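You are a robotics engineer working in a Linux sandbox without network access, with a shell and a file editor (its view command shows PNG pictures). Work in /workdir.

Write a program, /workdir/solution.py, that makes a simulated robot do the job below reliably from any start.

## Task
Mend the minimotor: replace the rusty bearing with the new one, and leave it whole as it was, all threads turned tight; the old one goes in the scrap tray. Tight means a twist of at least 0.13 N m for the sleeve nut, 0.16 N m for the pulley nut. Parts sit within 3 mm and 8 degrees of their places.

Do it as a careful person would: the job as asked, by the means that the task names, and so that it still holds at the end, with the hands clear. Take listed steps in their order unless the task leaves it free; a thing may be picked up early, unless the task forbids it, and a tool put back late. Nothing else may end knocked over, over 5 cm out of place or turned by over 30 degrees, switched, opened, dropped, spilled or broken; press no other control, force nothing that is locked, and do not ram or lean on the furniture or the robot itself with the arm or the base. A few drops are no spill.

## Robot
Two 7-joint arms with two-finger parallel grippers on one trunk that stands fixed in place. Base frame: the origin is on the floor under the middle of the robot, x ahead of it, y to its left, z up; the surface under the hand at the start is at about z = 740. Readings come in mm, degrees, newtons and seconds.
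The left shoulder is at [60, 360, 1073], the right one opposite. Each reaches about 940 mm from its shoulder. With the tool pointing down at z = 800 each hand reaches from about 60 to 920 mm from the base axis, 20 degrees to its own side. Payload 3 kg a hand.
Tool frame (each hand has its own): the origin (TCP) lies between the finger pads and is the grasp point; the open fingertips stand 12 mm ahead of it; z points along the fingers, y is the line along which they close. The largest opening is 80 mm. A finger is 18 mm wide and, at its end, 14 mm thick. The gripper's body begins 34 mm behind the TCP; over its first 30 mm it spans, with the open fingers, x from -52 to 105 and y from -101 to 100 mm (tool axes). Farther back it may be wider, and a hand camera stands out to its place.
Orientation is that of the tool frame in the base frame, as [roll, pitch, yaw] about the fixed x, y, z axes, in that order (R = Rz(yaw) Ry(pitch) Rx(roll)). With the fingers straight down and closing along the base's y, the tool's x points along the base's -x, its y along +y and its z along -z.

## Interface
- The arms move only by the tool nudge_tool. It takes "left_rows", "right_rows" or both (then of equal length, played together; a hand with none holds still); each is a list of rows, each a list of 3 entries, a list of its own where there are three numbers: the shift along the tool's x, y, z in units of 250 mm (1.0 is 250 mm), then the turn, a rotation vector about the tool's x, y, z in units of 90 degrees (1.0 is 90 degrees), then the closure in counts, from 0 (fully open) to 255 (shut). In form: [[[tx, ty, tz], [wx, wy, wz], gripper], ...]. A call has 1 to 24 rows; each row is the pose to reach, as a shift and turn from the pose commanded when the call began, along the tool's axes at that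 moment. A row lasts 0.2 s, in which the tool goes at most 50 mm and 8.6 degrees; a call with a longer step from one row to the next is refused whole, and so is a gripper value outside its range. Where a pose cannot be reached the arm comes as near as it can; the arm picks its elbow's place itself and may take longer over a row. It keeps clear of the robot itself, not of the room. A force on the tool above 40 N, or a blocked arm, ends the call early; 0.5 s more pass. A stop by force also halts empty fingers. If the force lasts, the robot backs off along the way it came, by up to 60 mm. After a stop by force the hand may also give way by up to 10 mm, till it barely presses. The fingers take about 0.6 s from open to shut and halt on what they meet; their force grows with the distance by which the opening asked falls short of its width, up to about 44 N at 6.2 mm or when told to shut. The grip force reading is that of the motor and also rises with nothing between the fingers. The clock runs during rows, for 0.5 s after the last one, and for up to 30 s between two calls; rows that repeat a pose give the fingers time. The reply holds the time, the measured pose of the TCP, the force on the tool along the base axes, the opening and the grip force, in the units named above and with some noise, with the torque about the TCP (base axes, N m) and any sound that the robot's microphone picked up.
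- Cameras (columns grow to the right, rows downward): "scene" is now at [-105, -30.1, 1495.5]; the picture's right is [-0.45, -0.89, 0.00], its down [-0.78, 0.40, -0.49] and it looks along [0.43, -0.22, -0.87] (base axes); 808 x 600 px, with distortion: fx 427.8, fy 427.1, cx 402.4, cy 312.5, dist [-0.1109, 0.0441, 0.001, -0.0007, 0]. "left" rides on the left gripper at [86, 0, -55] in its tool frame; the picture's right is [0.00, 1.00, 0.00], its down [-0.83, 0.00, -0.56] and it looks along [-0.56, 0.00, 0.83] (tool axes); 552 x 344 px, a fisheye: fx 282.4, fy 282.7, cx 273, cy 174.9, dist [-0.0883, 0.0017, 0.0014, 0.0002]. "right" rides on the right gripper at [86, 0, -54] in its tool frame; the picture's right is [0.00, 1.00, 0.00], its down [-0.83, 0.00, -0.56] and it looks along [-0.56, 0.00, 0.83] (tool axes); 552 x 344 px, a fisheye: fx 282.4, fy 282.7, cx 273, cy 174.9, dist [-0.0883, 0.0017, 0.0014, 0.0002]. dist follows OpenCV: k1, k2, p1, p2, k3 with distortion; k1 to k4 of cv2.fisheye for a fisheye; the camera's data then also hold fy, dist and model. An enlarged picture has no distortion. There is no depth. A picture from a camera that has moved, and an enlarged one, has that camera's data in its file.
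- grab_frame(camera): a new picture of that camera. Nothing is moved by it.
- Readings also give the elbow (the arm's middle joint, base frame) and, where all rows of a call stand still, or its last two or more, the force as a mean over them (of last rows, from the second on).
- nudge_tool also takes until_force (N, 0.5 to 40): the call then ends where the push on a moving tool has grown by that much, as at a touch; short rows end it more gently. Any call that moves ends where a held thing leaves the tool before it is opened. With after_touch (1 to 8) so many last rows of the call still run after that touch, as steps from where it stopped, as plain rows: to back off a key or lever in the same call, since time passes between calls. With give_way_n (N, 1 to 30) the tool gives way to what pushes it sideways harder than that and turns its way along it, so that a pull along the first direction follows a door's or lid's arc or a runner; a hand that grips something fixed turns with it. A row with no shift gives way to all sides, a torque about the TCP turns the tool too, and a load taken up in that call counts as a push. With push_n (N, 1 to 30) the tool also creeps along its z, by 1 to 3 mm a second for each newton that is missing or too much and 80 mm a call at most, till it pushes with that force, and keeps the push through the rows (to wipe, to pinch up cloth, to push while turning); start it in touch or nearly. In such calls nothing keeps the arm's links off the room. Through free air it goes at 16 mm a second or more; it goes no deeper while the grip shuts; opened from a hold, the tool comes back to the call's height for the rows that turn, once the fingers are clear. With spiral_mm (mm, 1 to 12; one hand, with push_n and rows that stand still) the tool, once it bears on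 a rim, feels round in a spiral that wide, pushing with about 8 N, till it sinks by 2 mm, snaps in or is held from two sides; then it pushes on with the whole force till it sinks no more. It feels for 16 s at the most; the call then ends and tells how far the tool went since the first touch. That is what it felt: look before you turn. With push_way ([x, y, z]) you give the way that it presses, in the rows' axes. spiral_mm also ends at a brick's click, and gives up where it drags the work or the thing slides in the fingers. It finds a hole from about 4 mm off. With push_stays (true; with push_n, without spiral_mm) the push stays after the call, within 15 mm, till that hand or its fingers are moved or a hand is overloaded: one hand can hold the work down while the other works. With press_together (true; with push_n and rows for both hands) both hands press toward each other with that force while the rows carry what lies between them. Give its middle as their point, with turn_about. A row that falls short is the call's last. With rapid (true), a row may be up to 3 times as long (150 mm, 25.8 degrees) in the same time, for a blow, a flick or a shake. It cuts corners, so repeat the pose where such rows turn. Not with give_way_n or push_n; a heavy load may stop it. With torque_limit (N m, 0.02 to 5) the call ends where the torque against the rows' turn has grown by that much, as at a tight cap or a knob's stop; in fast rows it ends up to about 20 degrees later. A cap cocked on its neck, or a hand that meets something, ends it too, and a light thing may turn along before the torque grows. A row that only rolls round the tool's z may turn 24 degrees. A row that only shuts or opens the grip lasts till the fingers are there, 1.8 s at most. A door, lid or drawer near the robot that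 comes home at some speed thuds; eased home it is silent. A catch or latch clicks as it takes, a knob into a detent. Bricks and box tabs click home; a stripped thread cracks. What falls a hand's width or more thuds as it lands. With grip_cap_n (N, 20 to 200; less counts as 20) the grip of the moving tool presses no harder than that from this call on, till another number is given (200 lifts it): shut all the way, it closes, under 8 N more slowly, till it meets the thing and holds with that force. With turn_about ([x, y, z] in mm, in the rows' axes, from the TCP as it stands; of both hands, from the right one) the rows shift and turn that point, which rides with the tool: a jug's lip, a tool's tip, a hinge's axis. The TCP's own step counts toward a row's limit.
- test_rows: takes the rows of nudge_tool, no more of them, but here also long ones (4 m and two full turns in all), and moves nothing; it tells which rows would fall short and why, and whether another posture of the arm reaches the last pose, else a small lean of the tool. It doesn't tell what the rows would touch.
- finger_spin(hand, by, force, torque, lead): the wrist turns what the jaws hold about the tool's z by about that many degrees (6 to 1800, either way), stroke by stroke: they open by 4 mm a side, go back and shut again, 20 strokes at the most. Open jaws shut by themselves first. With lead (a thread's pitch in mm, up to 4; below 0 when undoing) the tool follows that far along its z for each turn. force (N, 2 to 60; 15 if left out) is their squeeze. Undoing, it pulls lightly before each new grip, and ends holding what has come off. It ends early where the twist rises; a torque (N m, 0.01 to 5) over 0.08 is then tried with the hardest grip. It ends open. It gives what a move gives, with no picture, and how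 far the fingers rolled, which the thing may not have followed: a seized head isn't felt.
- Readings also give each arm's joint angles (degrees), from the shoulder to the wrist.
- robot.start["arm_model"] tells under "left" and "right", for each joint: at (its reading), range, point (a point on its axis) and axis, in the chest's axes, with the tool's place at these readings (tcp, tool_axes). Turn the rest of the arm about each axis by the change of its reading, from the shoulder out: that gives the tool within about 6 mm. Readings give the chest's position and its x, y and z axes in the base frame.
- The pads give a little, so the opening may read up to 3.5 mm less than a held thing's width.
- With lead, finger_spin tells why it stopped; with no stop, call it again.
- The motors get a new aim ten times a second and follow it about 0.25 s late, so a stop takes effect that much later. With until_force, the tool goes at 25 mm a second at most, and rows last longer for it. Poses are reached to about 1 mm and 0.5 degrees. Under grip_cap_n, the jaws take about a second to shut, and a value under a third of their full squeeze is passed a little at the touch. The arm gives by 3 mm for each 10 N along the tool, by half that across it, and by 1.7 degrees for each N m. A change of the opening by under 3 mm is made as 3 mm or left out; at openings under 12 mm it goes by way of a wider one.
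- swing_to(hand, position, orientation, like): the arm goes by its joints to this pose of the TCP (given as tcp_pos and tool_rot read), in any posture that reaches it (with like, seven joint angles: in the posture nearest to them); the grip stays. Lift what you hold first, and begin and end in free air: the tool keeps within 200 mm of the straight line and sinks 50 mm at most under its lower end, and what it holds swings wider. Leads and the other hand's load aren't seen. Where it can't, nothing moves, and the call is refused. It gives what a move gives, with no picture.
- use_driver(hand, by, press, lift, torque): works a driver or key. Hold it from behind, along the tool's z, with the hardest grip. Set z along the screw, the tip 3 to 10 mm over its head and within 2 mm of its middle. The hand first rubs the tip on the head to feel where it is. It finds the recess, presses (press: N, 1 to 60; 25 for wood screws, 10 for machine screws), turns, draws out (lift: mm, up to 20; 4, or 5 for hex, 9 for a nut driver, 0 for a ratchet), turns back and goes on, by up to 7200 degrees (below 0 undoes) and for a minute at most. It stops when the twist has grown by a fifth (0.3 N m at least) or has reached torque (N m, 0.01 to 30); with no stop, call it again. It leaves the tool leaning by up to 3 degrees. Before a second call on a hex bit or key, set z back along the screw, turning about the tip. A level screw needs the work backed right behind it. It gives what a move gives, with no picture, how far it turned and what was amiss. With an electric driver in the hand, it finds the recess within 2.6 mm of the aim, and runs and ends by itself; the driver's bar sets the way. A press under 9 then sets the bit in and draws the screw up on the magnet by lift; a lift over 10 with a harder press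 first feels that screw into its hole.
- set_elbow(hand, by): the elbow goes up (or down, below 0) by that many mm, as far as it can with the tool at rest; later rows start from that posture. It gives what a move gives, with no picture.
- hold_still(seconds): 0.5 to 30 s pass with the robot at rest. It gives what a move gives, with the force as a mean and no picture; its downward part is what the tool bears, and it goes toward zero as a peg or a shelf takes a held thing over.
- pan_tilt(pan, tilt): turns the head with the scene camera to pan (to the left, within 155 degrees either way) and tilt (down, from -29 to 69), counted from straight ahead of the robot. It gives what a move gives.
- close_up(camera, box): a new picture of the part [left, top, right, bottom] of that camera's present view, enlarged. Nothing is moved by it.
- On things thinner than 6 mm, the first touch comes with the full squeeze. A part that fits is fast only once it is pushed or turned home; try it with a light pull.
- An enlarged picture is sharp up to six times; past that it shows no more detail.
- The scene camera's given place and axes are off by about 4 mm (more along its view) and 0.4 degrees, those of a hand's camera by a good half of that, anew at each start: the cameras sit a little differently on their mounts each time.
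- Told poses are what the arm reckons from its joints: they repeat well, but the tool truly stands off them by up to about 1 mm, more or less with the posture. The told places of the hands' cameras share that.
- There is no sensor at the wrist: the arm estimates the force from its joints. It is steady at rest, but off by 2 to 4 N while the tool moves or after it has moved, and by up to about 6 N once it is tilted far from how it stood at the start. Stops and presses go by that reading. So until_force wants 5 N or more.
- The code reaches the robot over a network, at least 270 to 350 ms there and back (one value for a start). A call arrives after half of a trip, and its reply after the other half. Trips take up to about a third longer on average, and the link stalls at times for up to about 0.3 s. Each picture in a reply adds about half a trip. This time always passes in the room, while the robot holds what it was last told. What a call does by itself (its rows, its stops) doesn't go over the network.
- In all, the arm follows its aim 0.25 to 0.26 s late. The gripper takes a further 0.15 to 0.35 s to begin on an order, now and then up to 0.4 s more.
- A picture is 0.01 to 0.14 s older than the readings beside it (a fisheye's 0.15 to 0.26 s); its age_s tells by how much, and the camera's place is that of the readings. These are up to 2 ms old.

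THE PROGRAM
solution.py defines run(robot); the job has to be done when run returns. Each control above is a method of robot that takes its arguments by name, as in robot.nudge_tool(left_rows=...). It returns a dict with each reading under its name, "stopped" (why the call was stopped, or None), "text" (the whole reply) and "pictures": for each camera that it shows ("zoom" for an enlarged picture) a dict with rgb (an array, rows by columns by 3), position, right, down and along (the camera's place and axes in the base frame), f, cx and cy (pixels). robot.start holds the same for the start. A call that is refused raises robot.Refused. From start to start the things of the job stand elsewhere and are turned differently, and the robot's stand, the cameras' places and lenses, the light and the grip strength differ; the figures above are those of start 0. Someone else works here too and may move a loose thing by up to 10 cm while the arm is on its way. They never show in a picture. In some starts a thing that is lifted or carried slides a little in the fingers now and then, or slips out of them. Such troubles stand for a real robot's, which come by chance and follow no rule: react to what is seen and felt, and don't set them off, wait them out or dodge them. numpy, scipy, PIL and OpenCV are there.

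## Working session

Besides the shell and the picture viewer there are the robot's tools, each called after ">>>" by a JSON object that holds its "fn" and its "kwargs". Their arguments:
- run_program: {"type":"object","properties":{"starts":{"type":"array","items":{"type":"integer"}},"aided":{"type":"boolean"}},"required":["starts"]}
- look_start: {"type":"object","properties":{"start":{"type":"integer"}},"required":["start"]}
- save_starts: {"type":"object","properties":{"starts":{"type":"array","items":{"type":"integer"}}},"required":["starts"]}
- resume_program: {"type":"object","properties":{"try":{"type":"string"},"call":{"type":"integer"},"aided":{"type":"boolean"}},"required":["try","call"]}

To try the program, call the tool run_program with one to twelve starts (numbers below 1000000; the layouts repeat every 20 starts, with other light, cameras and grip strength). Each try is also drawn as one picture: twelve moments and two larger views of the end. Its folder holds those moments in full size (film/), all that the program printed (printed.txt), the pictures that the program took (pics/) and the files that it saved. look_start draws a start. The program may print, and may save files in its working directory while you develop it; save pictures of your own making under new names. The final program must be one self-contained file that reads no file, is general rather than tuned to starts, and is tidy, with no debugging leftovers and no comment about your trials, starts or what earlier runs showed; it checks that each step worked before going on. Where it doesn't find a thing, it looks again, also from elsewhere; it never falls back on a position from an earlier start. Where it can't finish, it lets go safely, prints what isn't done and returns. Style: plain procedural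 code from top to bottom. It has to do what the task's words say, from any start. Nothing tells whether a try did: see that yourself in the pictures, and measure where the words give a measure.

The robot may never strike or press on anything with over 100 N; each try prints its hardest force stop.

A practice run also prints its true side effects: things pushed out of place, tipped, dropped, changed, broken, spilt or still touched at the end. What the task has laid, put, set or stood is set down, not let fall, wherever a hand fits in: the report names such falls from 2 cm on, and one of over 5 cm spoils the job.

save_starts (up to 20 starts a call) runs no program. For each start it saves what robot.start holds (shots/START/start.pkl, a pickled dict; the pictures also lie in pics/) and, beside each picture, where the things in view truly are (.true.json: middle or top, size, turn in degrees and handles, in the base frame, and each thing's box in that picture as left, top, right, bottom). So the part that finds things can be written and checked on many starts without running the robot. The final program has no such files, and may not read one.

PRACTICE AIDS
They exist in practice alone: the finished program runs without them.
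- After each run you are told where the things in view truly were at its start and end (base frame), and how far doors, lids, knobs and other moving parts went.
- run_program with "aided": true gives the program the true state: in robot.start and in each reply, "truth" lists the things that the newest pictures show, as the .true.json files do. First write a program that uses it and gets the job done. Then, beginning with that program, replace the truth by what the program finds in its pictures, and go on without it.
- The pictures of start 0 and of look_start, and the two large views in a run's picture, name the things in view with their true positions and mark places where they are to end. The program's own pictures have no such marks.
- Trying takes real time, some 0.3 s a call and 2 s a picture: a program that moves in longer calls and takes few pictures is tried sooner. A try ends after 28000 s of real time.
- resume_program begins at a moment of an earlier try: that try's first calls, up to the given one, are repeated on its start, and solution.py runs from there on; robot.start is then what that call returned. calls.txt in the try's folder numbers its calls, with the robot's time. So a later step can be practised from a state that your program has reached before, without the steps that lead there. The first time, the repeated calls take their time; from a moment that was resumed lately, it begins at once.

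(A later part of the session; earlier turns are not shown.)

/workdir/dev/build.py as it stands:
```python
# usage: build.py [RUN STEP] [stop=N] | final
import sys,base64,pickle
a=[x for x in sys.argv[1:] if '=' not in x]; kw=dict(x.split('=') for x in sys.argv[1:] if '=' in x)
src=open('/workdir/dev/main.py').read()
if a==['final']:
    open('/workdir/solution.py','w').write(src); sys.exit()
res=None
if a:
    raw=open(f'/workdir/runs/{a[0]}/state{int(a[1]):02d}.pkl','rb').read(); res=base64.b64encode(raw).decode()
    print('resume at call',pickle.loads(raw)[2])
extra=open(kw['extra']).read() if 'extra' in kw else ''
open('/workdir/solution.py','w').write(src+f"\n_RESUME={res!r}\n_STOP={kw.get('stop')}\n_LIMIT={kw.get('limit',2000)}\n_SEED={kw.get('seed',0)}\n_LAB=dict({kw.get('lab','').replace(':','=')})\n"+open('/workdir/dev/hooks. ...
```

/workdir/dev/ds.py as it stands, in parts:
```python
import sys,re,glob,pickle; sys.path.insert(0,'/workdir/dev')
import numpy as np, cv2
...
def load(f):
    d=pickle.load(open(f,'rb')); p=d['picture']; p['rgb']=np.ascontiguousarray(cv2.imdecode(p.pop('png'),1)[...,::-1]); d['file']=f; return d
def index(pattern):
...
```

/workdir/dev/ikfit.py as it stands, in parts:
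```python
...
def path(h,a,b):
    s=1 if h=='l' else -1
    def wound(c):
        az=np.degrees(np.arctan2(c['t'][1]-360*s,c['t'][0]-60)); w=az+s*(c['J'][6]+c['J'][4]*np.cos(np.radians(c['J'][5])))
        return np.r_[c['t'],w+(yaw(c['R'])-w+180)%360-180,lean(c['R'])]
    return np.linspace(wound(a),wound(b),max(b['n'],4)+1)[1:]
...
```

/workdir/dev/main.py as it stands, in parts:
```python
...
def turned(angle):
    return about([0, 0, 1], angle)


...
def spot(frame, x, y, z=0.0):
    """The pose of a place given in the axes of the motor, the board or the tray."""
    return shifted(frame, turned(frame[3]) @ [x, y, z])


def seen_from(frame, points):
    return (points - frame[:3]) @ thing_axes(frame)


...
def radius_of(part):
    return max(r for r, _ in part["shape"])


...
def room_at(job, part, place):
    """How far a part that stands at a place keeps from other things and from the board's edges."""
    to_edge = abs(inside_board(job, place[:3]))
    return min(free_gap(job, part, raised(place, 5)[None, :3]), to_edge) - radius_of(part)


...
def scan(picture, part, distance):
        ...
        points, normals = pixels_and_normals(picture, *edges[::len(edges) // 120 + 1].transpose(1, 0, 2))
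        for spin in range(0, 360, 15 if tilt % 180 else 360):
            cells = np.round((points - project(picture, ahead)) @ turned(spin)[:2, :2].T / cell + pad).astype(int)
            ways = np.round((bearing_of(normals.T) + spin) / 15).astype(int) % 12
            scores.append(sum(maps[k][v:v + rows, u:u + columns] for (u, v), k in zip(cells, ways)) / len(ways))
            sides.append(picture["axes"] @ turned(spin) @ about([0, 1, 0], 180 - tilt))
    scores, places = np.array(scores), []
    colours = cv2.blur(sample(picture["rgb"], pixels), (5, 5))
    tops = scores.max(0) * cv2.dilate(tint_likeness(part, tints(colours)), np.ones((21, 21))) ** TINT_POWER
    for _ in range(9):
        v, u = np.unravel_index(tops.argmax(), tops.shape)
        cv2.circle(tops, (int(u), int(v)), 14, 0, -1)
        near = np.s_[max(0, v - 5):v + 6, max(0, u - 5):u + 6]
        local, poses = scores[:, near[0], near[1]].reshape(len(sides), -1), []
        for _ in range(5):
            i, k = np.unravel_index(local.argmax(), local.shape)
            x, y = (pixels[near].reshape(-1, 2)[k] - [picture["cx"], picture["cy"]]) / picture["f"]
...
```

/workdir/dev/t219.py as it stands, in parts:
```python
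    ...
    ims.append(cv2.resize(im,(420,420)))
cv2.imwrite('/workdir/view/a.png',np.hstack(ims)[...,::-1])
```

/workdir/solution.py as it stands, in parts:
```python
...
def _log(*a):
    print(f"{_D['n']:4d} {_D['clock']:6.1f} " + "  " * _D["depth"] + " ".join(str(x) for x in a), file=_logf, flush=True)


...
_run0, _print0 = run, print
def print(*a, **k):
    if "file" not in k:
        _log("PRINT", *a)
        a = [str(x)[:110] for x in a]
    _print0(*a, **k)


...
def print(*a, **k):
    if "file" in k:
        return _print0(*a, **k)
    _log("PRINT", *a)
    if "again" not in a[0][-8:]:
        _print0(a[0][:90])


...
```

```bash
cd /workdir && sed -i 's/ \*\* TINT_POWER//; /^TINT_POWER = 1$/d' dev/main.py && grep -n "TINT_POWER" dev/main.py; cp dev/main.py dev/main_v3i.py
cat > dev/x_move.py <<'EOF'

# ---- move lab: one part is parked on a later part's place, and the program believes it at its own
import random as _rnd
_B = {}
_handle2, _run2 = handle, run


def handle(robot, job, part, deliver):
    names = list(job["parts"])
    if deliver is park and names.index(part["name"]) == _B["moved"]:
        other, own = job["parts"][names[_B["victim"]]], part["park"]
        for _ in range(200):
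            off = turned(_rnd.uniform(0, 360))[:2, 0] * _rnd.uniform(0.1, 0.95) * (radius_of(part) + radius_of(other))
            part["park"] = tuple(np.add(other["park"], off))
            if room_at(job, part, spot(job["board"], *part["park"])) > 10:
                break
        _log("LAB", part["name"], "goes on the place of", other["name"], "off", off)
        _print0("LAB", part["name"], "on", other["name"], np.round(off))
        _handle2(robot, job, part, deliver)
        part["park"] = own
        part["at"] = np.r_[spot(job["board"], *own)[:3], part["at"][3:]]
    else:
        _handle2(robot, job, part, deliver)


def run(robot):
    _rnd.seed(int(abs(robot.start["left_tcp_pos"][0]) * 1000 + robot.start["pictures"]["scene"]["f"] * 1000) + _SEED)
    _B["victim"] = _rnd.choice([5, 5, 5, 5, 4, 3, 3, 2, 1])
    _B["moved"] = _rnd.randrange(_B["victim"])
    _run2(robot)
EOF
python3 dev/build.py extra=dev/x_move.py seed=3 limit=2200 && python3 -c "import ast;ast.parse(open('solution.py').read())"
python3 -c "
import pickle;print([r[0] for r in pickle.load(open('/tmp/scanev.pkl','rb')) if r[2][2]==9])"
```

```text
['044_start223/m140', '039_start206/m107', '039_start206/m149', '039_start206/m185', '039_start218/m050']
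```

>>> {"fn": "run_program", "kwargs": {"starts": [231,232,233,234,235,236,237,246], "aided": true}}

```text
start 231: the program ran to its end; ended at 1317 s after 615 calls; force stops 0; side effects: none; picture: runs/045_start231/film.png
truly, at the start (base frame, mm): end shield middle [455.0, 95.0, 871.0], turned -90.0 degrees; drive pulley middle [455.0, 95.0, 911.0], turned -90.0 degrees; new bearing middle [490.0, -10.0, 763.0], turned -173.0 degrees; sleeve nut middle [455.0, 140.0, 885.0], turned -90.0 degrees; sleeve nut middle [455.0, 50.0, 885.0], turned -90.0 degrees; pulley nut middle [455.0, 95.0, 931.0], turned -90.0 degrees; rebuild scrap top [404.0, -118.0, 761.0], turned 121.0 degrees; minimotor leaflet middle [722.0, -3.0, 873.0], turned -90.0 degrees; minimotor body middle [467.0, 95.0, 846.0], turned -90.0 degrees; scrap tray middle [404.0, -118.0, 768.0], turned 121.0 degrees
truly, at the end (base frame, mm): end shield middle [454.0, 95.0, 871.0], turned -90.0 degrees; shaft collar middle [454.0, 95.0, 893.0], turned -91.0 degrees; drive pulley middle [453.0, 95.0, 911.0], turned -90.0 degrees; new bearing middle [454.0, 95.0, 871.0], turned -173.0 degrees; sleeve nut middle [454.0, 140.0, 885.0], turned 5.0 degrees; sleeve nut middle [453.0, 50.0, 885.0], turned 5.0 degrees; pulley nut middle [454.0, 95.0, 931.0], turned 155.0 degrees; rusty bearing middle [403.0, -125.0, 767.0], turned -90.0 degrees; rebuild scrap top [403.0, -118.0, 761.0], turned 121.0 degrees; crumpled work shirt middle [679.0, 582.0, 786.0], its own corners (two of the hem, then the upper outer ends) [[636.0, 483.0, 742.0], [655.0, 515.0, 741.0], [719.0, 485.0, 771.0], [705.0, 486.0, 744.0]], the middle of its top edge [700.0, 640.0, 819.0], 13% lying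 open; shop towel middle [696.0, -433.0, 756.0], its own corners [[722.0, -454.0, 741.0], [756.0, -366.0, 772.0], [716.0, -325.0, 741.0], [597.0, -539.0, 741.0]], 27% lying open
LAB left sleeve nut on end shield [38. 32.]
The minimotor has its new bearing and is whole again.
calls 615 clock 1316.8

start 232: the program ran to its end; ended at 1209 s after 596 calls; force stops 0; side effects: none; picture: runs/045_start232/film.png
truly, at the start (base frame, mm): end shield middle [455.0, 45.0, 871.0], turned -90.0 degrees; drive pulley middle [455.0, 45.0, 911.0], turned -90.0 degrees; new bearing middle [501.0, -59.0, 763.0], turned -12.0 degrees; sleeve nut middle [455.0, 90.0, 885.0], turned -90.0 degrees; sleeve nut middle [455.0, 0.0, 885.0], turned -90.0 degrees; pulley nut middle [455.0, 45.0, 931.0], turned -90.0 degrees; rebuild scrap top [450.0, -210.0, 761.0], turned -90.0 degrees; scrap tray middle [450.0, -210.0, 768.0], turned -90.0 degrees; minimotor body middle [467.0, 45.0, 846.0], turned -90.0 degrees; minimotor leaflet middle [758.0, -30.0, 873.0], turned -84.0 degrees
truly, at the end (base frame, mm): end shield middle [454.0, 44.0, 871.0], turned -90.0 degrees; shaft collar middle [454.0, 45.0, 893.0], turned -91.0 degrees; drive pulley middle [454.0, 45.0, 911.0], turned -91.0 degrees; new bearing middle [454.0, 45.0, 871.0], turned -12.0 degrees; sleeve nut middle [454.0, 90.0, 885.0], turned -2.0 degrees; sleeve nut middle [454.0, 0.0, 885.0], turned 5.0 degrees; pulley nut middle [454.0, 45.0, 931.0], turned 152.0 degrees; rusty bearing middle [452.0, -208.0, 767.0], turned -120.0 degrees; rebuild scrap top [449.0, -210.0, 761.0], turned -90.0 degrees; crumpled work shirt middle [679.0, 532.0, 786.0], its own corners (two of the hem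, then the upper outer ends) [[636.0, 433.0, 742.0], [655.0, 465.0, 741.0], [719.0, 435.0, 771.0], [705.0, 436.0, 744.0]], the middle of its top edge [700.0, 590.0, 819.0], 13% lying open; shop towel middle [696.0, -483.0, 756.0], its own corners [[722.0, -504.0, 741.0], [756.0, -416.0, 772.0], [716.0, -375.0, 741.0], [597.0, -589.0, 741.0]], 27% lying open; scrap tray middle [449.0, -210.0, 768.0], turned -90.0 degrees
LAB pulley nut on end shield [-30. -55.]
The minimotor has its new bearing and is whole again.
calls 596 clock 1208.4

start 233: the program ran to its end; ended at 1137 s after 770 calls; force stops 0; side effects: none; picture: runs/045_start233/film.png
truly, at the start (base frame, mm): end shield middle [455.0, 195.0, 871.0], turned -90.0 degrees; drive pulley middle [455.0, 195.0, 911.0], turned -90.0 degrees; new bearing middle [528.0, 94.0, 763.0], turned -155.0 degrees; sleeve nut middle [455.0, 240.0, 885.0], turned -90.0 degrees; sleeve nut middle [455.0, 150.0, 885.0], turned -90.0 degrees; pulley nut middle [455.0, 195.0, 931.0], turned -90.0 degrees; rebuild scrap top [450.0, -60.0, 761.0], turned -90.0 degrees; scrap tray middle [450.0, -60.0, 768.0], turned -90.0 degrees; minimotor body middle [467.0, 195.0, 846.0], turned -90.0 degrees; minimotor leaflet middle [751.0, 9.0, 873.0], turned -97.0 degrees
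truly, at the end (base frame, mm): end shield middle [390.0, 615.0, 756.0], turned -90.0 degrees; shaft collar middle [465.0, 347.0, 763.0], turned -90.0 degrees; drive pulley middle [485.0, 438.0, 769.0], turned -89.0 degrees; new bearing middle [544.0, 186.0, 763.0], turned -157.0 degrees; sleeve nut middle [425.0, 401.0, 773.0], turned 43.0 degrees; sleeve nut middle [420.0, 340.0, 773.0], turned 42.0 degrees; pulley nut middle [555.0, 446.0, 764.0], turned 154.0 degrees; rusty bearing middle [446.0, -60.0, 767.0], turned 60.0 degrees; rebuild scrap top [450.0, -60.0, 761.0], turned -90.0 degrees; crumpled work shirt middle [678.0, 682.0, 786.0], its own corners (two of the hem, then the upper outer ends) [[636.0, 584.0, 742.0], [654.0, 615.0, 741.0], [718.0, 585.0, 771.0], [704.0, 586.0, 744.0]], the middle of its top edge [700.0, 740.0, 819.0], 13% lying open; shop towel middle [696.0, -332.0, 756.0], its own corners [[722.0, -354.0, 741.0], [756.0, -265.0, 772.0], [716.0, -225.0, 741.0], [597.0, -439.0, 741.0]], 27% lying open; scrap tray middle [450.0, -60.0, 768.0], turned -90.0 degrees
LAB pulley on collar [5. 3.]
Stopped: the new bearing isn't to be found. Not done: press on the new bearing, look at the new bearing, put b
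calls 770 clock 1137.1

start 234: the program ran to its end; ended at 1733 s after 873 calls; force stops 0; side effects: none; picture: runs/045_start234/film.png
truly, at the start (base frame, mm): end shield middle [455.0, 95.0, 871.0], turned -90.0 degrees; drive pulley middle [455.0, 95.0, 911.0], turned -90.0 degrees; new bearing middle [332.0, 28.0, 763.0], turned -91.0 degrees; sleeve nut middle [455.0, 140.0, 885.0], turned -90.0 degrees; sleeve nut middle [455.0, 50.0, 885.0], turned -90.0 degrees; pulley nut middle [455.0, 95.0, 931.0], turned -90.0 degrees; rebuild scrap top [370.0, -131.0, 761.0], turned 23.0 degrees; minimotor leaflet middle [735.0, -85.0, 873.0], turned -90.0 degrees; minimotor body middle [467.0, 95.0, 846.0], turned -90.0 degrees; scrap tray middle [370.0, -131.0, 768.0], turned 23.0 degrees; bearing kit board middle [445.0, 95.0, 763.0], turned -90.0 degrees
truly, at the end (base frame, mm): end shield middle [411.0, 508.0, 756.0], turned -87.0 degrees; shaft collar middle [480.0, 336.0, 763.0], turned -91.0 degrees; drive pulley middle [420.0, 375.0, 769.0], turned -90.0 degrees; new bearing middle [332.0, 28.0, 763.0], turned -90.0 degrees; sleeve nut middle [522.0, 199.0, 773.0], turned -16.0 degrees; sleeve nut middle [419.0, 241.0, 773.0], turned 20.0 degrees; pulley nut middle [556.0, 344.0, 764.0], turned 149.0 degrees; rusty bearing middle [456.0, 94.0, 871.0], turned -90.0 degrees; rebuild scrap top [370.0, -131.0, 761.0], turned 24.0 degrees; crumpled work shirt middle [679.0, 582.0, 786.0], its own corners (two of the hem, then the upper outer ends) [[636.0, 483.0, 742.0], [655.0, 515.0, 741.0], [719.0, 485.0, 771.0], [705.0, 486.0, 744.0]], the middle of its top edge [700.0, 640.0, 819.0], 13% lying open; shop towel middle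 [696.0, -433.0, 756.0], its own corners [[722.0, -454.0, 741.0], [756.0, -366.0, 772.0], [716.0, -325.0, 741.0], [597.0, -539.0, 741.0]], 27% lying open
the pulley slipped out; trying again
the pulley slipped out; trying again
the pulley slipped out; trying again
LAB left sleeve nut on end shield [ 12. -46.]
the left sleeve nut slipped out; trying again
the end shield slipped out; trying again
Stopped: there is no room for the hand at the end shield. Not done: take off the end shield, look at the rusty
calls 873 clock 1732.4

start 235: the program ran to its end; ended at 1384 s after 645 calls; force stops 0; side effects: none; picture: runs/045_start235/film.png
truly, at the start (base frame, mm): end shield middle [455.0, 45.0, 871.0], turned -90.0 degrees; drive pulley middle [455.0, 45.0, 911.0], turned -90.0 degrees; new bearing middle [441.0, -111.0, 763.0], turned 141.0 degrees; sleeve nut middle [455.0, 90.0, 885.0], turned -90.0 degrees; sleeve nut middle [455.0, 0.0, 885.0], turned -90.0 degrees; pulley nut middle [455.0, 45.0, 931.0], turned -90.0 degrees; rebuild scrap top [450.0, -210.0, 761.0], turned -90.0 degrees; minimotor body middle [467.0, 45.0, 846.0], turned -90.0 degrees; minimotor leaflet middle [730.0, -145.0, 873.0], turned -85.0 degrees; scrap tray middle [450.0, -210.0, 768.0], turned -90.0 degrees
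truly, at the end (base frame, mm): end shield middle [455.0, 44.0, 871.0], turned 91.0 degrees; shaft collar middle [455.0, 44.0, 893.0], turned -76.0 degrees; drive pulley middle [455.0, 44.0, 911.0], turned -90.0 degrees; new bearing middle [455.0, 44.0, 871.0], turned 140.0 degrees; sleeve nut middle [455.0, 89.0, 885.0], turned 4.0 degrees; sleeve nut middle [456.0, -1.0, 885.0], turned 5.0 degrees; pulley nut middle [455.0, 44.0, 931.0], turned 135.0 degrees; rusty bearing middle [452.0, -209.0, 767.0], turned 32.0 degrees; rebuild scrap top [450.0, -210.0, 761.0], turned -90.0 degrees; crumpled work shirt middle [679.0, 532.0, 786.0], its own corners (two of the hem, then the upper outer ends) [[636.0, 433.0, 742.0], [655.0, 465.0, 741.0], [719.0, 435.0, 771.0], [705.0, 436.0, 744.0]], the middle of its top edge [700.0, 590.0, 819.0], 13% lying open; shop towel middle [696.0, -483.0, 756.0], its own corners [[722.0, -504.0, 741.0], [756.0, -416.0, 772.0], [716.0, -375.0, 741.0], [597.0, -589.0, 741.0]], 27% lying open; scrap tray middle [450.0, -210.0, 768.0], turned -90.0 degrees; minimotor leaflet middle [730.0, -145.0, 873.0], turned -85.0 degrees
LAB pulley nut on end shield [ 7. 49.]
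the collar slipped out; trying again
the rusty bearing slipped out; trying again
the end shield slipped out; trying again
The minimotor has its new bearing and is whole again.
calls 645 clock 1383.9

start 236: the program ran to its end; ended at 1385 s after 652 calls; force stops 0; side effects: none; picture: runs/045_start236/film.png
truly, at the start (base frame, mm): end shield middle [455.0, 95.0, 871.0], turned -90.0 degrees; drive pulley middle [455.0, 95.0, 911.0], turned -90.0 degrees; new bearing middle [469.0, -20.0, 763.0], turned -136.0 degrees; sleeve nut middle [455.0, 140.0, 885.0], turned -90.0 degrees; sleeve nut middle [455.0, 50.0, 885.0], turned -90.0 degrees; pulley nut middle [455.0, 95.0, 931.0], turned -90.0 degrees; rebuild scrap top [450.0, -160.0, 761.0], turned -90.0 degrees; minimotor leaflet middle [717.0, -24.0, 873.0], turned -87.0 degrees; minimotor body middle [467.0, 95.0, 846.0], turned -90.0 degrees
truly, at the end (base frame, mm): end shield middle [455.0, 97.0, 871.0], turned -90.0 degrees; shaft collar middle [455.0, 96.0, 893.0], turned -90.0 degrees; drive pulley middle [455.0, 96.0, 911.0], turned -90.0 degrees; new bearing middle [455.0, 96.0, 871.0], turned -139.0 degrees; sleeve nut middle [455.0, 141.0, 885.0], turned -18.0 degrees; sleeve nut middle [455.0, 51.0, 885.0], turned 3.0 degrees; pulley nut middle [455.0, 96.0, 931.0], turned 152.0 degrees; rusty bearing middle [448.0, -159.0, 767.0], turned -105.0 degrees; rebuild scrap top [450.0, -159.0, 761.0], turned -90.0 degrees; crumpled work shirt middle [678.0, 582.0, 786.0], its own corners (two of the hem, then the upper outer ends) [[636.0, 484.0, 742.0], [654.0, 515.0, 741.0], [718.0, 485.0, 771.0], [704.0, 486.0, 744.0]], the middle of its top edge [700.0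, 640.0, 819.0], 13% lying open; shop towel middle [696.0, -432.0, 756.0], its own corners [[722.0, -454.0, 741.0], [756.0, -365.0, 772.0], [716.0, -325.0, 741.0], [597.0, -539.0, 741.0]], 27% lying open; scrap tray middle [450.0, -159.0, 768.0], turned -90.0 degrees
LAB pulley nut on pulley [13. 19.]
the pulley slipped out; trying again
the new bearing slipped out; trying again
the new bearing slipped out; trying again
The minimotor has its new bearing and is whole again.
calls 652 clock 1385.2

start 237: the program ran to its end; ended at 1304 s after 602 calls; force stops 0; side effects: none; picture: runs/045_start237/film.png
truly, at the start (base frame, mm): end shield middle [455.0, 95.0, 871.0], turned -90.0 degrees; drive pulley middle [455.0, 95.0, 911.0], turned -90.0 degrees; new bearing middle [364.0, -48.0, 763.0], turned -64.0 degrees; sleeve nut middle [455.0, 140.0, 885.0], turned -90.0 degrees; sleeve nut middle [455.0, 50.0, 885.0], turned -90.0 degrees; pulley nut middle [455.0, 95.0, 931.0], turned -90.0 degrees; rebuild scrap top [450.0, -160.0, 761.0], turned -90.0 degrees; minimotor body middle [467.0, 95.0, 846.0], turned -90.0 degrees; minimotor leaflet middle [745.0, -42.0, 873.0], turned -84.0 degrees; bearing kit board middle [445.0, 95.0, 763.0], turned -90.0 degrees
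truly, at the end (base frame, mm): end shield middle [455.0, 96.0, 871.0], turned -91.0 degrees; shaft collar middle [455.0, 96.0, 893.0], turned -87.0 degrees; drive pulley middle [456.0, 96.0, 911.0], turned -91.0 degrees; new bearing middle [455.0, 96.0, 871.0], turned -111.0 degrees; sleeve nut middle [456.0, 141.0, 885.0], turned 3.0 degrees; sleeve nut middle [455.0, 51.0, 885.0], turned -2.0 degrees; pulley nut middle [455.0, 96.0, 931.0], turned -77.0 degrees; rusty bearing middle [449.0, -159.0, 767.0], turned -106.0 degrees; rebuild scrap top [450.0, -160.0, 761.0], turned -90.0 degrees; crumpled work shirt middle [678.0, 582.0, 786.0], its own corners (two of the hem, then the upper outer ends) [[636.0, 484.0, 742.0], [654.0, 515.0, 741.0], [718.0, 485.0, 771.0], [704.0, 486.0, 744.0]], the middle of its top edge [700.0, 640.0, 819.0], 13% lying open; shop towel middle [696.0, -432.0, 756.0], its own corners [[722.0, -454.0, 741.0], [756.0, -365.0, 772.0], [716.0, -325.0, 741.0], [597.0, -539.0, 741.0]], 27% lying open; scrap tray middle [450.0, -160.0, 768.0], turned -90.0 degrees
LAB pulley nut on collar [18. 10.]
the pulley slipped out; trying again
The minimotor has its new bearing and is whole again.
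calls 602 clock 1303.7

start 246: the program ran to its end; ended at 1327 s after 623 calls; force stops 0; side effects: none; picture: runs/045_start246/film.png
truly, at the start (base frame, mm): end shield middle [555.0, 145.0, 871.0], turned -90.0 degrees; drive pulley middle [555.0, 145.0, 911.0], turned -90.0 degrees; new bearing middle [564.0, 16.0, 763.0], turned -102.0 degrees; sleeve nut middle [555.0, 190.0, 885.0], turned -90.0 degrees; sleeve nut middle [555.0, 100.0, 885.0], turned -90.0 degrees; pulley nut middle [555.0, 145.0, 931.0], turned -90.0 degrees; rebuild scrap top [444.0, -21.0, 761.0], turned -33.0 degrees; minimotor body middle [567.0, 145.0, 846.0], turned -90.0 degrees; scrap tray middle [444.0, -21.0, 768.0], turned -33.0 degrees
truly, at the end (base frame, mm): end shield middle [555.0, 147.0, 871.0], turned -90.0 degrees; shaft collar middle [555.0, 146.0, 893.0], turned -89.0 degrees; drive pulley middle [555.0, 147.0, 911.0], turned -89.0 degrees; new bearing middle [555.0, 146.0, 871.0], turned -97.0 degrees; sleeve nut middle [556.0, 191.0, 885.0], turned 24.0 degrees; sleeve nut middle [555.0, 101.0, 885.0], turned 22.0 degrees; pulley nut middle [555.0, 146.0, 931.0], turned 136.0 degrees; rusty bearing middle [440.0, -19.0, 767.0], turned -63.0 degrees; rebuild scrap top [444.0, -20.0, 761.0], turned -33.0 degrees; crumpled work shirt middle [778.0, 632.0, 786.0], its own corners (two of the hem, then the upper outer ends) [[736.0, 534.0, 742.0], [754.0, 565.0, 741.0], [818.0, 535.0, 771.0], [804.0, 536.0, 744.0]], the middle of its top edge [800.0, 690.0, 819.0], 13% lying open; shop towel middle [796.0, -382.0, 756.0], its own corners [[822.0, -404.0, 741.0], [856.0, -315.0, 772.0], [816.0, -275.0, 741.0], [697.0, -489.0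, 741.0]], 27% lying open
LAB pulley nut on left sleeve nut [-11. -10.]
the end shield slipped out; trying again
the new bearing slipped out; trying again
the right sleeve nut slipped out; trying again
the left sleeve nut slipped out; trying again
The minimotor has its new bearing and is whole again.
calls 623 clock 1326.7
```

```bash
cd /workdir; grep " view \|SIGHTING" runs/045_start233/log.txt | grep "new bearing" | sed -E 's/ +/ /g; s/cpu.*//' | cut -c1-150 | head -24; echo; grep -n "PRINT\|set_down end\|SIGHTING.*shield\|> drag_out\|! " runs/045_start234/log.txt | sed -E 's/ +/ /g; s/cpu.*//' | cut -c1-170 | tail -16
```

```text
 302 628.9 view m048 slant 0 rel [ -0.28 -140. 0. ] [('new bearing', [528.0, 94.0, 763.0], -155.0, 'tilt', 0)]
 305 633.8 view m049 slant 28 rel [ 76.48 -99.99 -0.77] [('new bearing', [528.0, 94.0, 763.0], -155.0, 'tilt', 0)]
 305 633.8 SIGHTING s049 new bearing credit 0.64 pose [527.61 92.91 757. -0.57 0. 0. ] middle [527.61 92.91 763. ] 
 315 651.1 view m051 slant 0 rel [ 72.86 -100.78 0. ] [('new bearing', [544.0, 186.0, 763.0], -157.0, 'tilt', 0)]
 318 658.6 view m052 slant 28 rel [ 46.38 -38.43 -0.14] [('new bearing', [544.0, 186.0, 763.0], -157.0, 'tilt', 0)]
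 318 658.6 SIGHTING s052 new bearing credit 0.00 pose [502.8 153.34 757. 0. 0. 0. ] middle [502.8 153.34 763. ] 
 321 664.0 view m053 slant 28 rel [88.39 -8.21 2.11] [('new bearing', [544.0, 186.0, 763.0], -157.0, 'tilt', 0)]
 321 664.0 SIGHTING s053 new bearing credit 0.00 pose [542.75 185.02 757. 0. 0. 0. ] middle [542.75 185.02 763. ] 
 324 668.5 view m054 slant 0 rel [ 69.86 -70.14 0. ] [('new bearing', [544.0, 186.0, 763.0], -157.0, 'tilt', 0)]
 327 673.2 view m055 slant 28 rel [90.59 -6.88 -0.63] [('new bearing', [544.0, 186.0, 763.0], -157.0, 'tilt', 0)]
 327 673.2 SIGHTING s055 new bearing credit 0.00 pose [543.68 185.09 757. 0. 0. 0. ] middle [543.68 185.09 763. ] 
 330 678.0 view m056 slant 28 rel [ 45.59 -38.26 -0.12] [('new bearing', [544.0, 186.0, 763.0], -157.0, 'tilt', 0)]
 330 678.0 SIGHTING s056 new bearing credit 0.00 pose [498.91 154.62 757. -0. 0. 0. ] middle [498.91 154.62 763. ] 
 333 683.8 view m057 slant 28 rel [ -9.59 -33.11 -2.24] [('new bearing', [544.0, 186.0, 763.0], -157.0, 'tilt', 0)]
 333 683.8 SIGHTING s057 new bearing credit 0.00 pose [440.54 160.13 757. -0. 0. 0. ] middle [440.54 160.13 763. ] 
 336 690.3 view m058 slant 28 rel [60.46 -7.39 1.61] [('new bearing', [544.0, 186.0, 763.0], -157.0, 'tilt', 0)]
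 336 690.3 SIGHTING s058 new bearing credit 0.00 pose [518.33 194.77 757. 0. 0. 0. ] middle [518.33 194.77 763. ] 
 339 695.6 view m059 slant 0 rel [ 69.58 -210.14 0. ] [('new bearing', [544.0, 186.0, 763.0], -157.0, 'tilt', 0)]
 342 700.7 view m060 slant 0 rel [ 0. 0. 150.] [('new bearing', [544.0, 186.0, 763.0], -157.0, 'tilt', 0)]
 346 709.5 view m061 slant 28 rel [-25.69 0.43 153.33] [('new bearing', [544.0, 186.0, 763.0], -157.0, 'tilt', 0)]
 346 709.5 SIGHTING s061 new bearing credit 0.06 pose [429.06 194.08 892.8 -0. 0. 0. ] middle [429.06 194.08 898.8 ] 
 349 717.1 view m062 slant 28 rel [ 12.48 -24.1 151.07] [('new bearing', [544.0, 186.0, 763.0], -157.0, 'tilt', 0)]
 349 717.1 SIGHTING s062 new bearing credit 0.07 pose [459.74 171.39 925.96 166.09 82. -6.43] middle [465.65 170.72 926.8 ] 
 352 724.4 view m063 slant 28 rel [ 14.8 26.82 151.89] [('new bearing', [544.0, 186.0, 763.0], -157.0, 'tilt', 0)]

1231: 827 1581.5 > set_down end shield [414.43 513.49 771.66 56.36 17.58]
1235: 830 1592.6 ! set_down Lost the end shield slipped out
1236: 830 1592.6 ! park Lost the end shield slipped out
1237: 830 1592.6 PRINT the end shield slipped out; trying again
1256: 847 1639.9 SIGHTING s195 end shield credit 0.19 pose [456.96 93.73 882.82 71.47 180. 13.68] middle [456.96 93.73 866.82] 
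1260: 850 1648.0 SIGHTING s196 end shield credit 0.05 pose [ 554.18 78.66 910.51 -6.85 88.95 -107.08] middle [549.48 63.37 910.8 ] 
1267: 856 1668.0 SIGHTING s198 end shield credit 0.19 pose [457.07 93.92 853.3 72.23 0. 0. ] middle [457.07 93.92 869.3 ] 
1271: 859 1677.0 SIGHTING s199 end shield credit 0.04 pose [604.27 -93.35 810.23 -96.4 78.03 6.6 ] middle [619.82 -91.55 813.55] 
1276: 863 1691.9 SIGHTING s200 end shield credit 0.04 pose [335.46 63.57 887.37 -74.27 14.38 157.11] middle [331.8 65.12 902.87] 
1284: 870 1716.7 SIGHTING s202 end shield credit 0.07 pose [520.98 34.94 933.98 -69.1 0. 0. ] middle [520.98 34.94 949.98] 
1290: 870 1716.7 > drag_out end shield
1291: 870 1716.7 ! drag_out Trouble there is no room for the hand at the end shield
1292: 870 1716.7 ! go_over Trouble there is no room for the hand at the end shield
1293: 870 1716.7 ! take Trouble there is no room for the hand at the end shield
1294: 870 1716.7 ! handle Trouble there is no room for the hand at the end shield
1295: 870 1716.7 PRINT Stopped: there is no room for the hand at the end shield. Not done: take off the end shield, look at the rusty bearing, scrap the rusty bearing, pr
```

```bash
cd /workdir && cat > dev/showm.py <<'EOF'
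import sys; sys.path.insert(0,'/workdir/dev')
from ds import *
import cv2
ims=[]
for a in sys.argv[1:]:
    d=load(f'/workdir/runs/{a}.pkl'); im=cv2.resize(d['picture']['rgb'],(400,400)); cv2.putText(im,a[-8:],(5,15),0,0.5,(255,255,0)); ims.append(im)
cv2.imwrite('/workdir/view/a.png',np.hstack(ims)[...,::-1])
EOF
python3 dev/showm.py 045_start233/m051 045_start233/m053 045_start233/m055; sed -n 1170,1256p runs/045_start234/log.txt | grep -v "test \|truth\|measure_grip$" | sed -E 's/ +/ /g; s/cpu.*//; s/ M \[.*w / w /; s/ j7.*E \[[^]]*\]//' | cut -c1-165 | grep "view\|SIGHT\|set_down\|PRINT\|STOP\|heard\|match" | tail -26
```

```text
 800 1536.8 match m186 sight met 0.60 pose [421.05 239.95 756.94 0.25 0. 120.84] off [ -0.06 0.13 -0.06 0. 0. 223.25] 
 800 1536.8 < set_down True
 805 1546.2 match m187 sight met 0.31 pose [ 456.72 93.25 854.97 -0.15 0. -111.63] off [ 0.91 -0.93 0.03 0. 0. -111.63] 
 805 1546.2 match m188 with_turn met 0.55 pose [456.74 93.04 854.83 0.65 0. 174.72] off [ 0.02 -0.21 -0.11 0.8 0. 174.72] 
 812 1558.2 > set_down end shield [511.36 244.31 788.37 59.83 42. ]
 816 1566.1 match m189 measure_grip met 0.60 pose [512.58 243. 794.15 0.18 0.7 169. ] off [ 1.14 -0.06 0.02 0.36 0.48 19.27] 
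 821 1573.2 match m190 measure_grip met 0.13 pose [511.9 245.16 793.51 -1.11 1.14 90.04] off [ 0.77 1.35 -0.84 -1.09 0.48 -62.19] 
 821 1573.2 match m191 measure_grip met 0.59 pose [506.12 234.1 797.21 3.34 24.67 63.4 ] off [ -5.01 -9.71 2.87 3.36 24.01 -88.83] 
 825 1581.5 < set_down False
 827 1581.5 > set_down end shield [414.43 513.49 771.66 56.36 17.58]
 830 1592.6 ! set_down Lost the end shield slipped out
 830 1592.6 PRINT the end shield slipped out; trying again
 837 1602.1 view m192 slant 0 rel [-69.45 210.18 0. ] [('end shield', [411.0, 508.0, 756.0], -87.0, 'tilt', 0)]
 840 1612.8 view m193 slant 0 rel [ 70.55 209.82 0. ] [('end shield', [411.0, 508.0, 756.0], -87.0, 'tilt', 0)]
 843 1623.7 view m194 slant 0 rel [ 0. 0. 150.] [('end shield', [411.0, 508.0, 756.0], -87.0, 'tilt', 0)]
 847 1639.9 view m195 slant 28 rel [ 5.09 1.18 140. ] [('end shield', [411.0, 508.0, 756.0], -87.0, 'tilt', 0)]
 847 1639.9 SIGHTING s195 end shield credit 0.19 pose [456.96 93.73 882.82 71.47 180. 13.68] middle [456.96 93.73 866.82] 
```

View /workdir/view/a.png

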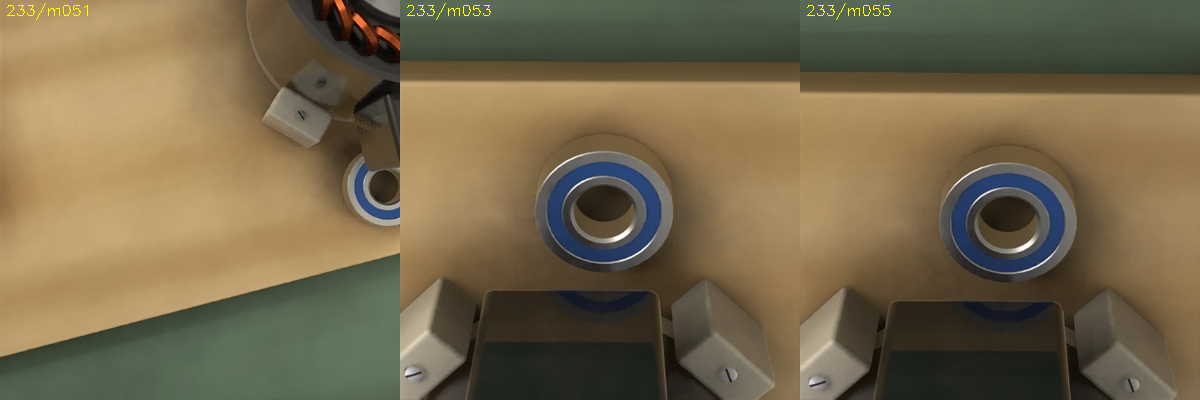

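```bash
cd /workdir && sed -n 1231,1252p runs/045_start234/log.txt | sed -E 's/ +/ /g; s/cpu.*//; s/ M \[[^]]*\]//' | cut -c1-230; cat > /tmp/box.py <<'EOF'
import sys; sys.path.insert(0,'/workdir/dev')
from ds import *
d=load('/workdir/runs/045_start233/m053.pkl'); p=d['picture']; n=p['rgb'].shape[0]; B=d['board']
for u,v in ((88,291),(256,291)):
    ray=p['axes']@[(u*n/400-p['cx'])/p['f'],(v*n/400-p['cy'])/p['f'],1]
    for z in (20,30,40,50):
        print(z,np.round(M.seen_from(B,p['position']+ray*(757+z-p['position'][2])/ray[2]),1),end=' ')
    print()
EOF
python3 /tmp/box.py
```

```text
 827 1581.5 > set_down end shield [414.43 513.49 771.66 56.36 17.58]
 828 1585.5 . l 10r [508.0, 243.4, 1001.8] [179.9, -17.3, -123.6] F [0.3, -3.6, -3.1] w 49.7 g 44.9 j7 56.5 J [26, -6, -17, 135, 17, 59, 56] E [113, 360, 1395] 
 829 1589.5 . l 16r [416.0, 513.6, 1001.4] [179.8, -17.6, -123.7] F [-0.5, -1.8, -3.8] w 49.7 g 45.2 j7 32.7 J [9, -17, -35, 142, 0, 66, 33] E [42, 411, 1395] 
 830 1592.6 . l 11r [414.0, 513.5, 809.2] [-180.0, -17.7, -123.8] F [-0.3, -1.9, 0.3] w 39.8 g 0.1 j7 7.3 J [11, 15, -34, 147, 29, 40, 7] E [216, 377, 1360] STOP stopped in row 11 (left hand): the held thing left the tool; the com
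 830 1592.6 ! set_down Lost the end shield slipped out
 830 1592.6 ! park Lost the end shield slipped out
 830 1592.6 PRINT the end shield slipped out; trying again
 831 1594.3 . l 1r [414.5, 513.1, 809.2] [179.9, -17.7, -123.7] F [0.7, -1.1, 0.3] w 60.3 g 0.0 j7 7.4 J [11, 15, -34, 147, 29, 40, 7] E [216, 376, 1359] 
 832 1596.0 . l 4r [413.6, 513.9, 844.1] [179.9, -17.7, -123.7] F [-0.7, -0.8, -0.4] w 60.3 g 0.1 j7 13.6 J [13, 8, -38, 148, 21, 43, 14] E [178, 385, 1376] 
 832 1596.0 > search end shield
 833 1596.0 . test every row is in reach
 834 1598.4 . l 6r [413.1, 513.7, 986.9] [179.9, -17.6, -123.7] F [0.6, -1.2, 0.3] w 60.3 g 0.0 j7 32.1 J [10, -16, -37, 144, 0, 64, 32] E [47, 413, 1395] 
 835 1600.7 . l 7r [405.8, 337.9, 987.2] [-180.0, -33.9, -120.0] F [-1.1, -2.3, 0.9] w 60.3 g 0.0 j7 43.5 J [21, -18, -30, 149, 19, 69, 44] E [47, 409, 1396] 
 836 1602.1 . l 1r [405.7, 338.2, 987.2] [-179.9, -34.0, -120.0] F [-1.6, -2.2, 0.8] w 80.1 g 0.1 j7 43.4 J [21, -18, -30, 149, 19, 69, 43] E [47, 409, 1396] 
 837 1602.1 view m192 slant 0 rel [-69.45 210.18 0. ] [('end shield', [411.0, 508.0, 756.0], -87.0, 'tilt', 0)]
 838 1602.1 . test every row is in reach
 839 1612.8 . l 6r [546.0, 337.4, 987.1] [-180.0, -34.0, -120.0] F [-0.9, -0.6, 0.2] w 80.1 g 0.1 j7 37.1 J [23, 8, -31, 122, 31, 76, 37] E [183, 354, 1375] 
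 840 1612.8 view m193 slant 0 rel [ 70.55 209.82 0. ] [('end shield', [411.0, 508.0, 756.0], -87.0, 'tilt', 0)]
 841 1612.8 . test every row is in reach
 842 1623.7 . l 8r [475.3, 128.6, 988.0] [-180.0, -34.0, -120.0] F [-0.9, -0.7, 0.4] w 80.1 g 0.1 j7 55.2 J [35, -2, -16, 135, 38, 60, 55] E [132, 338, 1391] 
 843 1623.7 view m194 slant 0 rel [ 0. 0. 150.] [('end shield', [411.0, 508.0, 756.0], -87.0, 'tilt', 0)]
 844 1623.7 . test every row is in reach
20 [67.4 24.4 20. ] 30 [73.9 23.2 30. ] 40 [80.4 22.  40. ] 50 [86.9 20.7 50. ] 
20 [ 67.6 -24.6  20. ] 30 [ 74.1 -24.   30. ] 40 [ 80.5 -23.5  40. ] 50 [ 87.  -22.9  50. ] 
```

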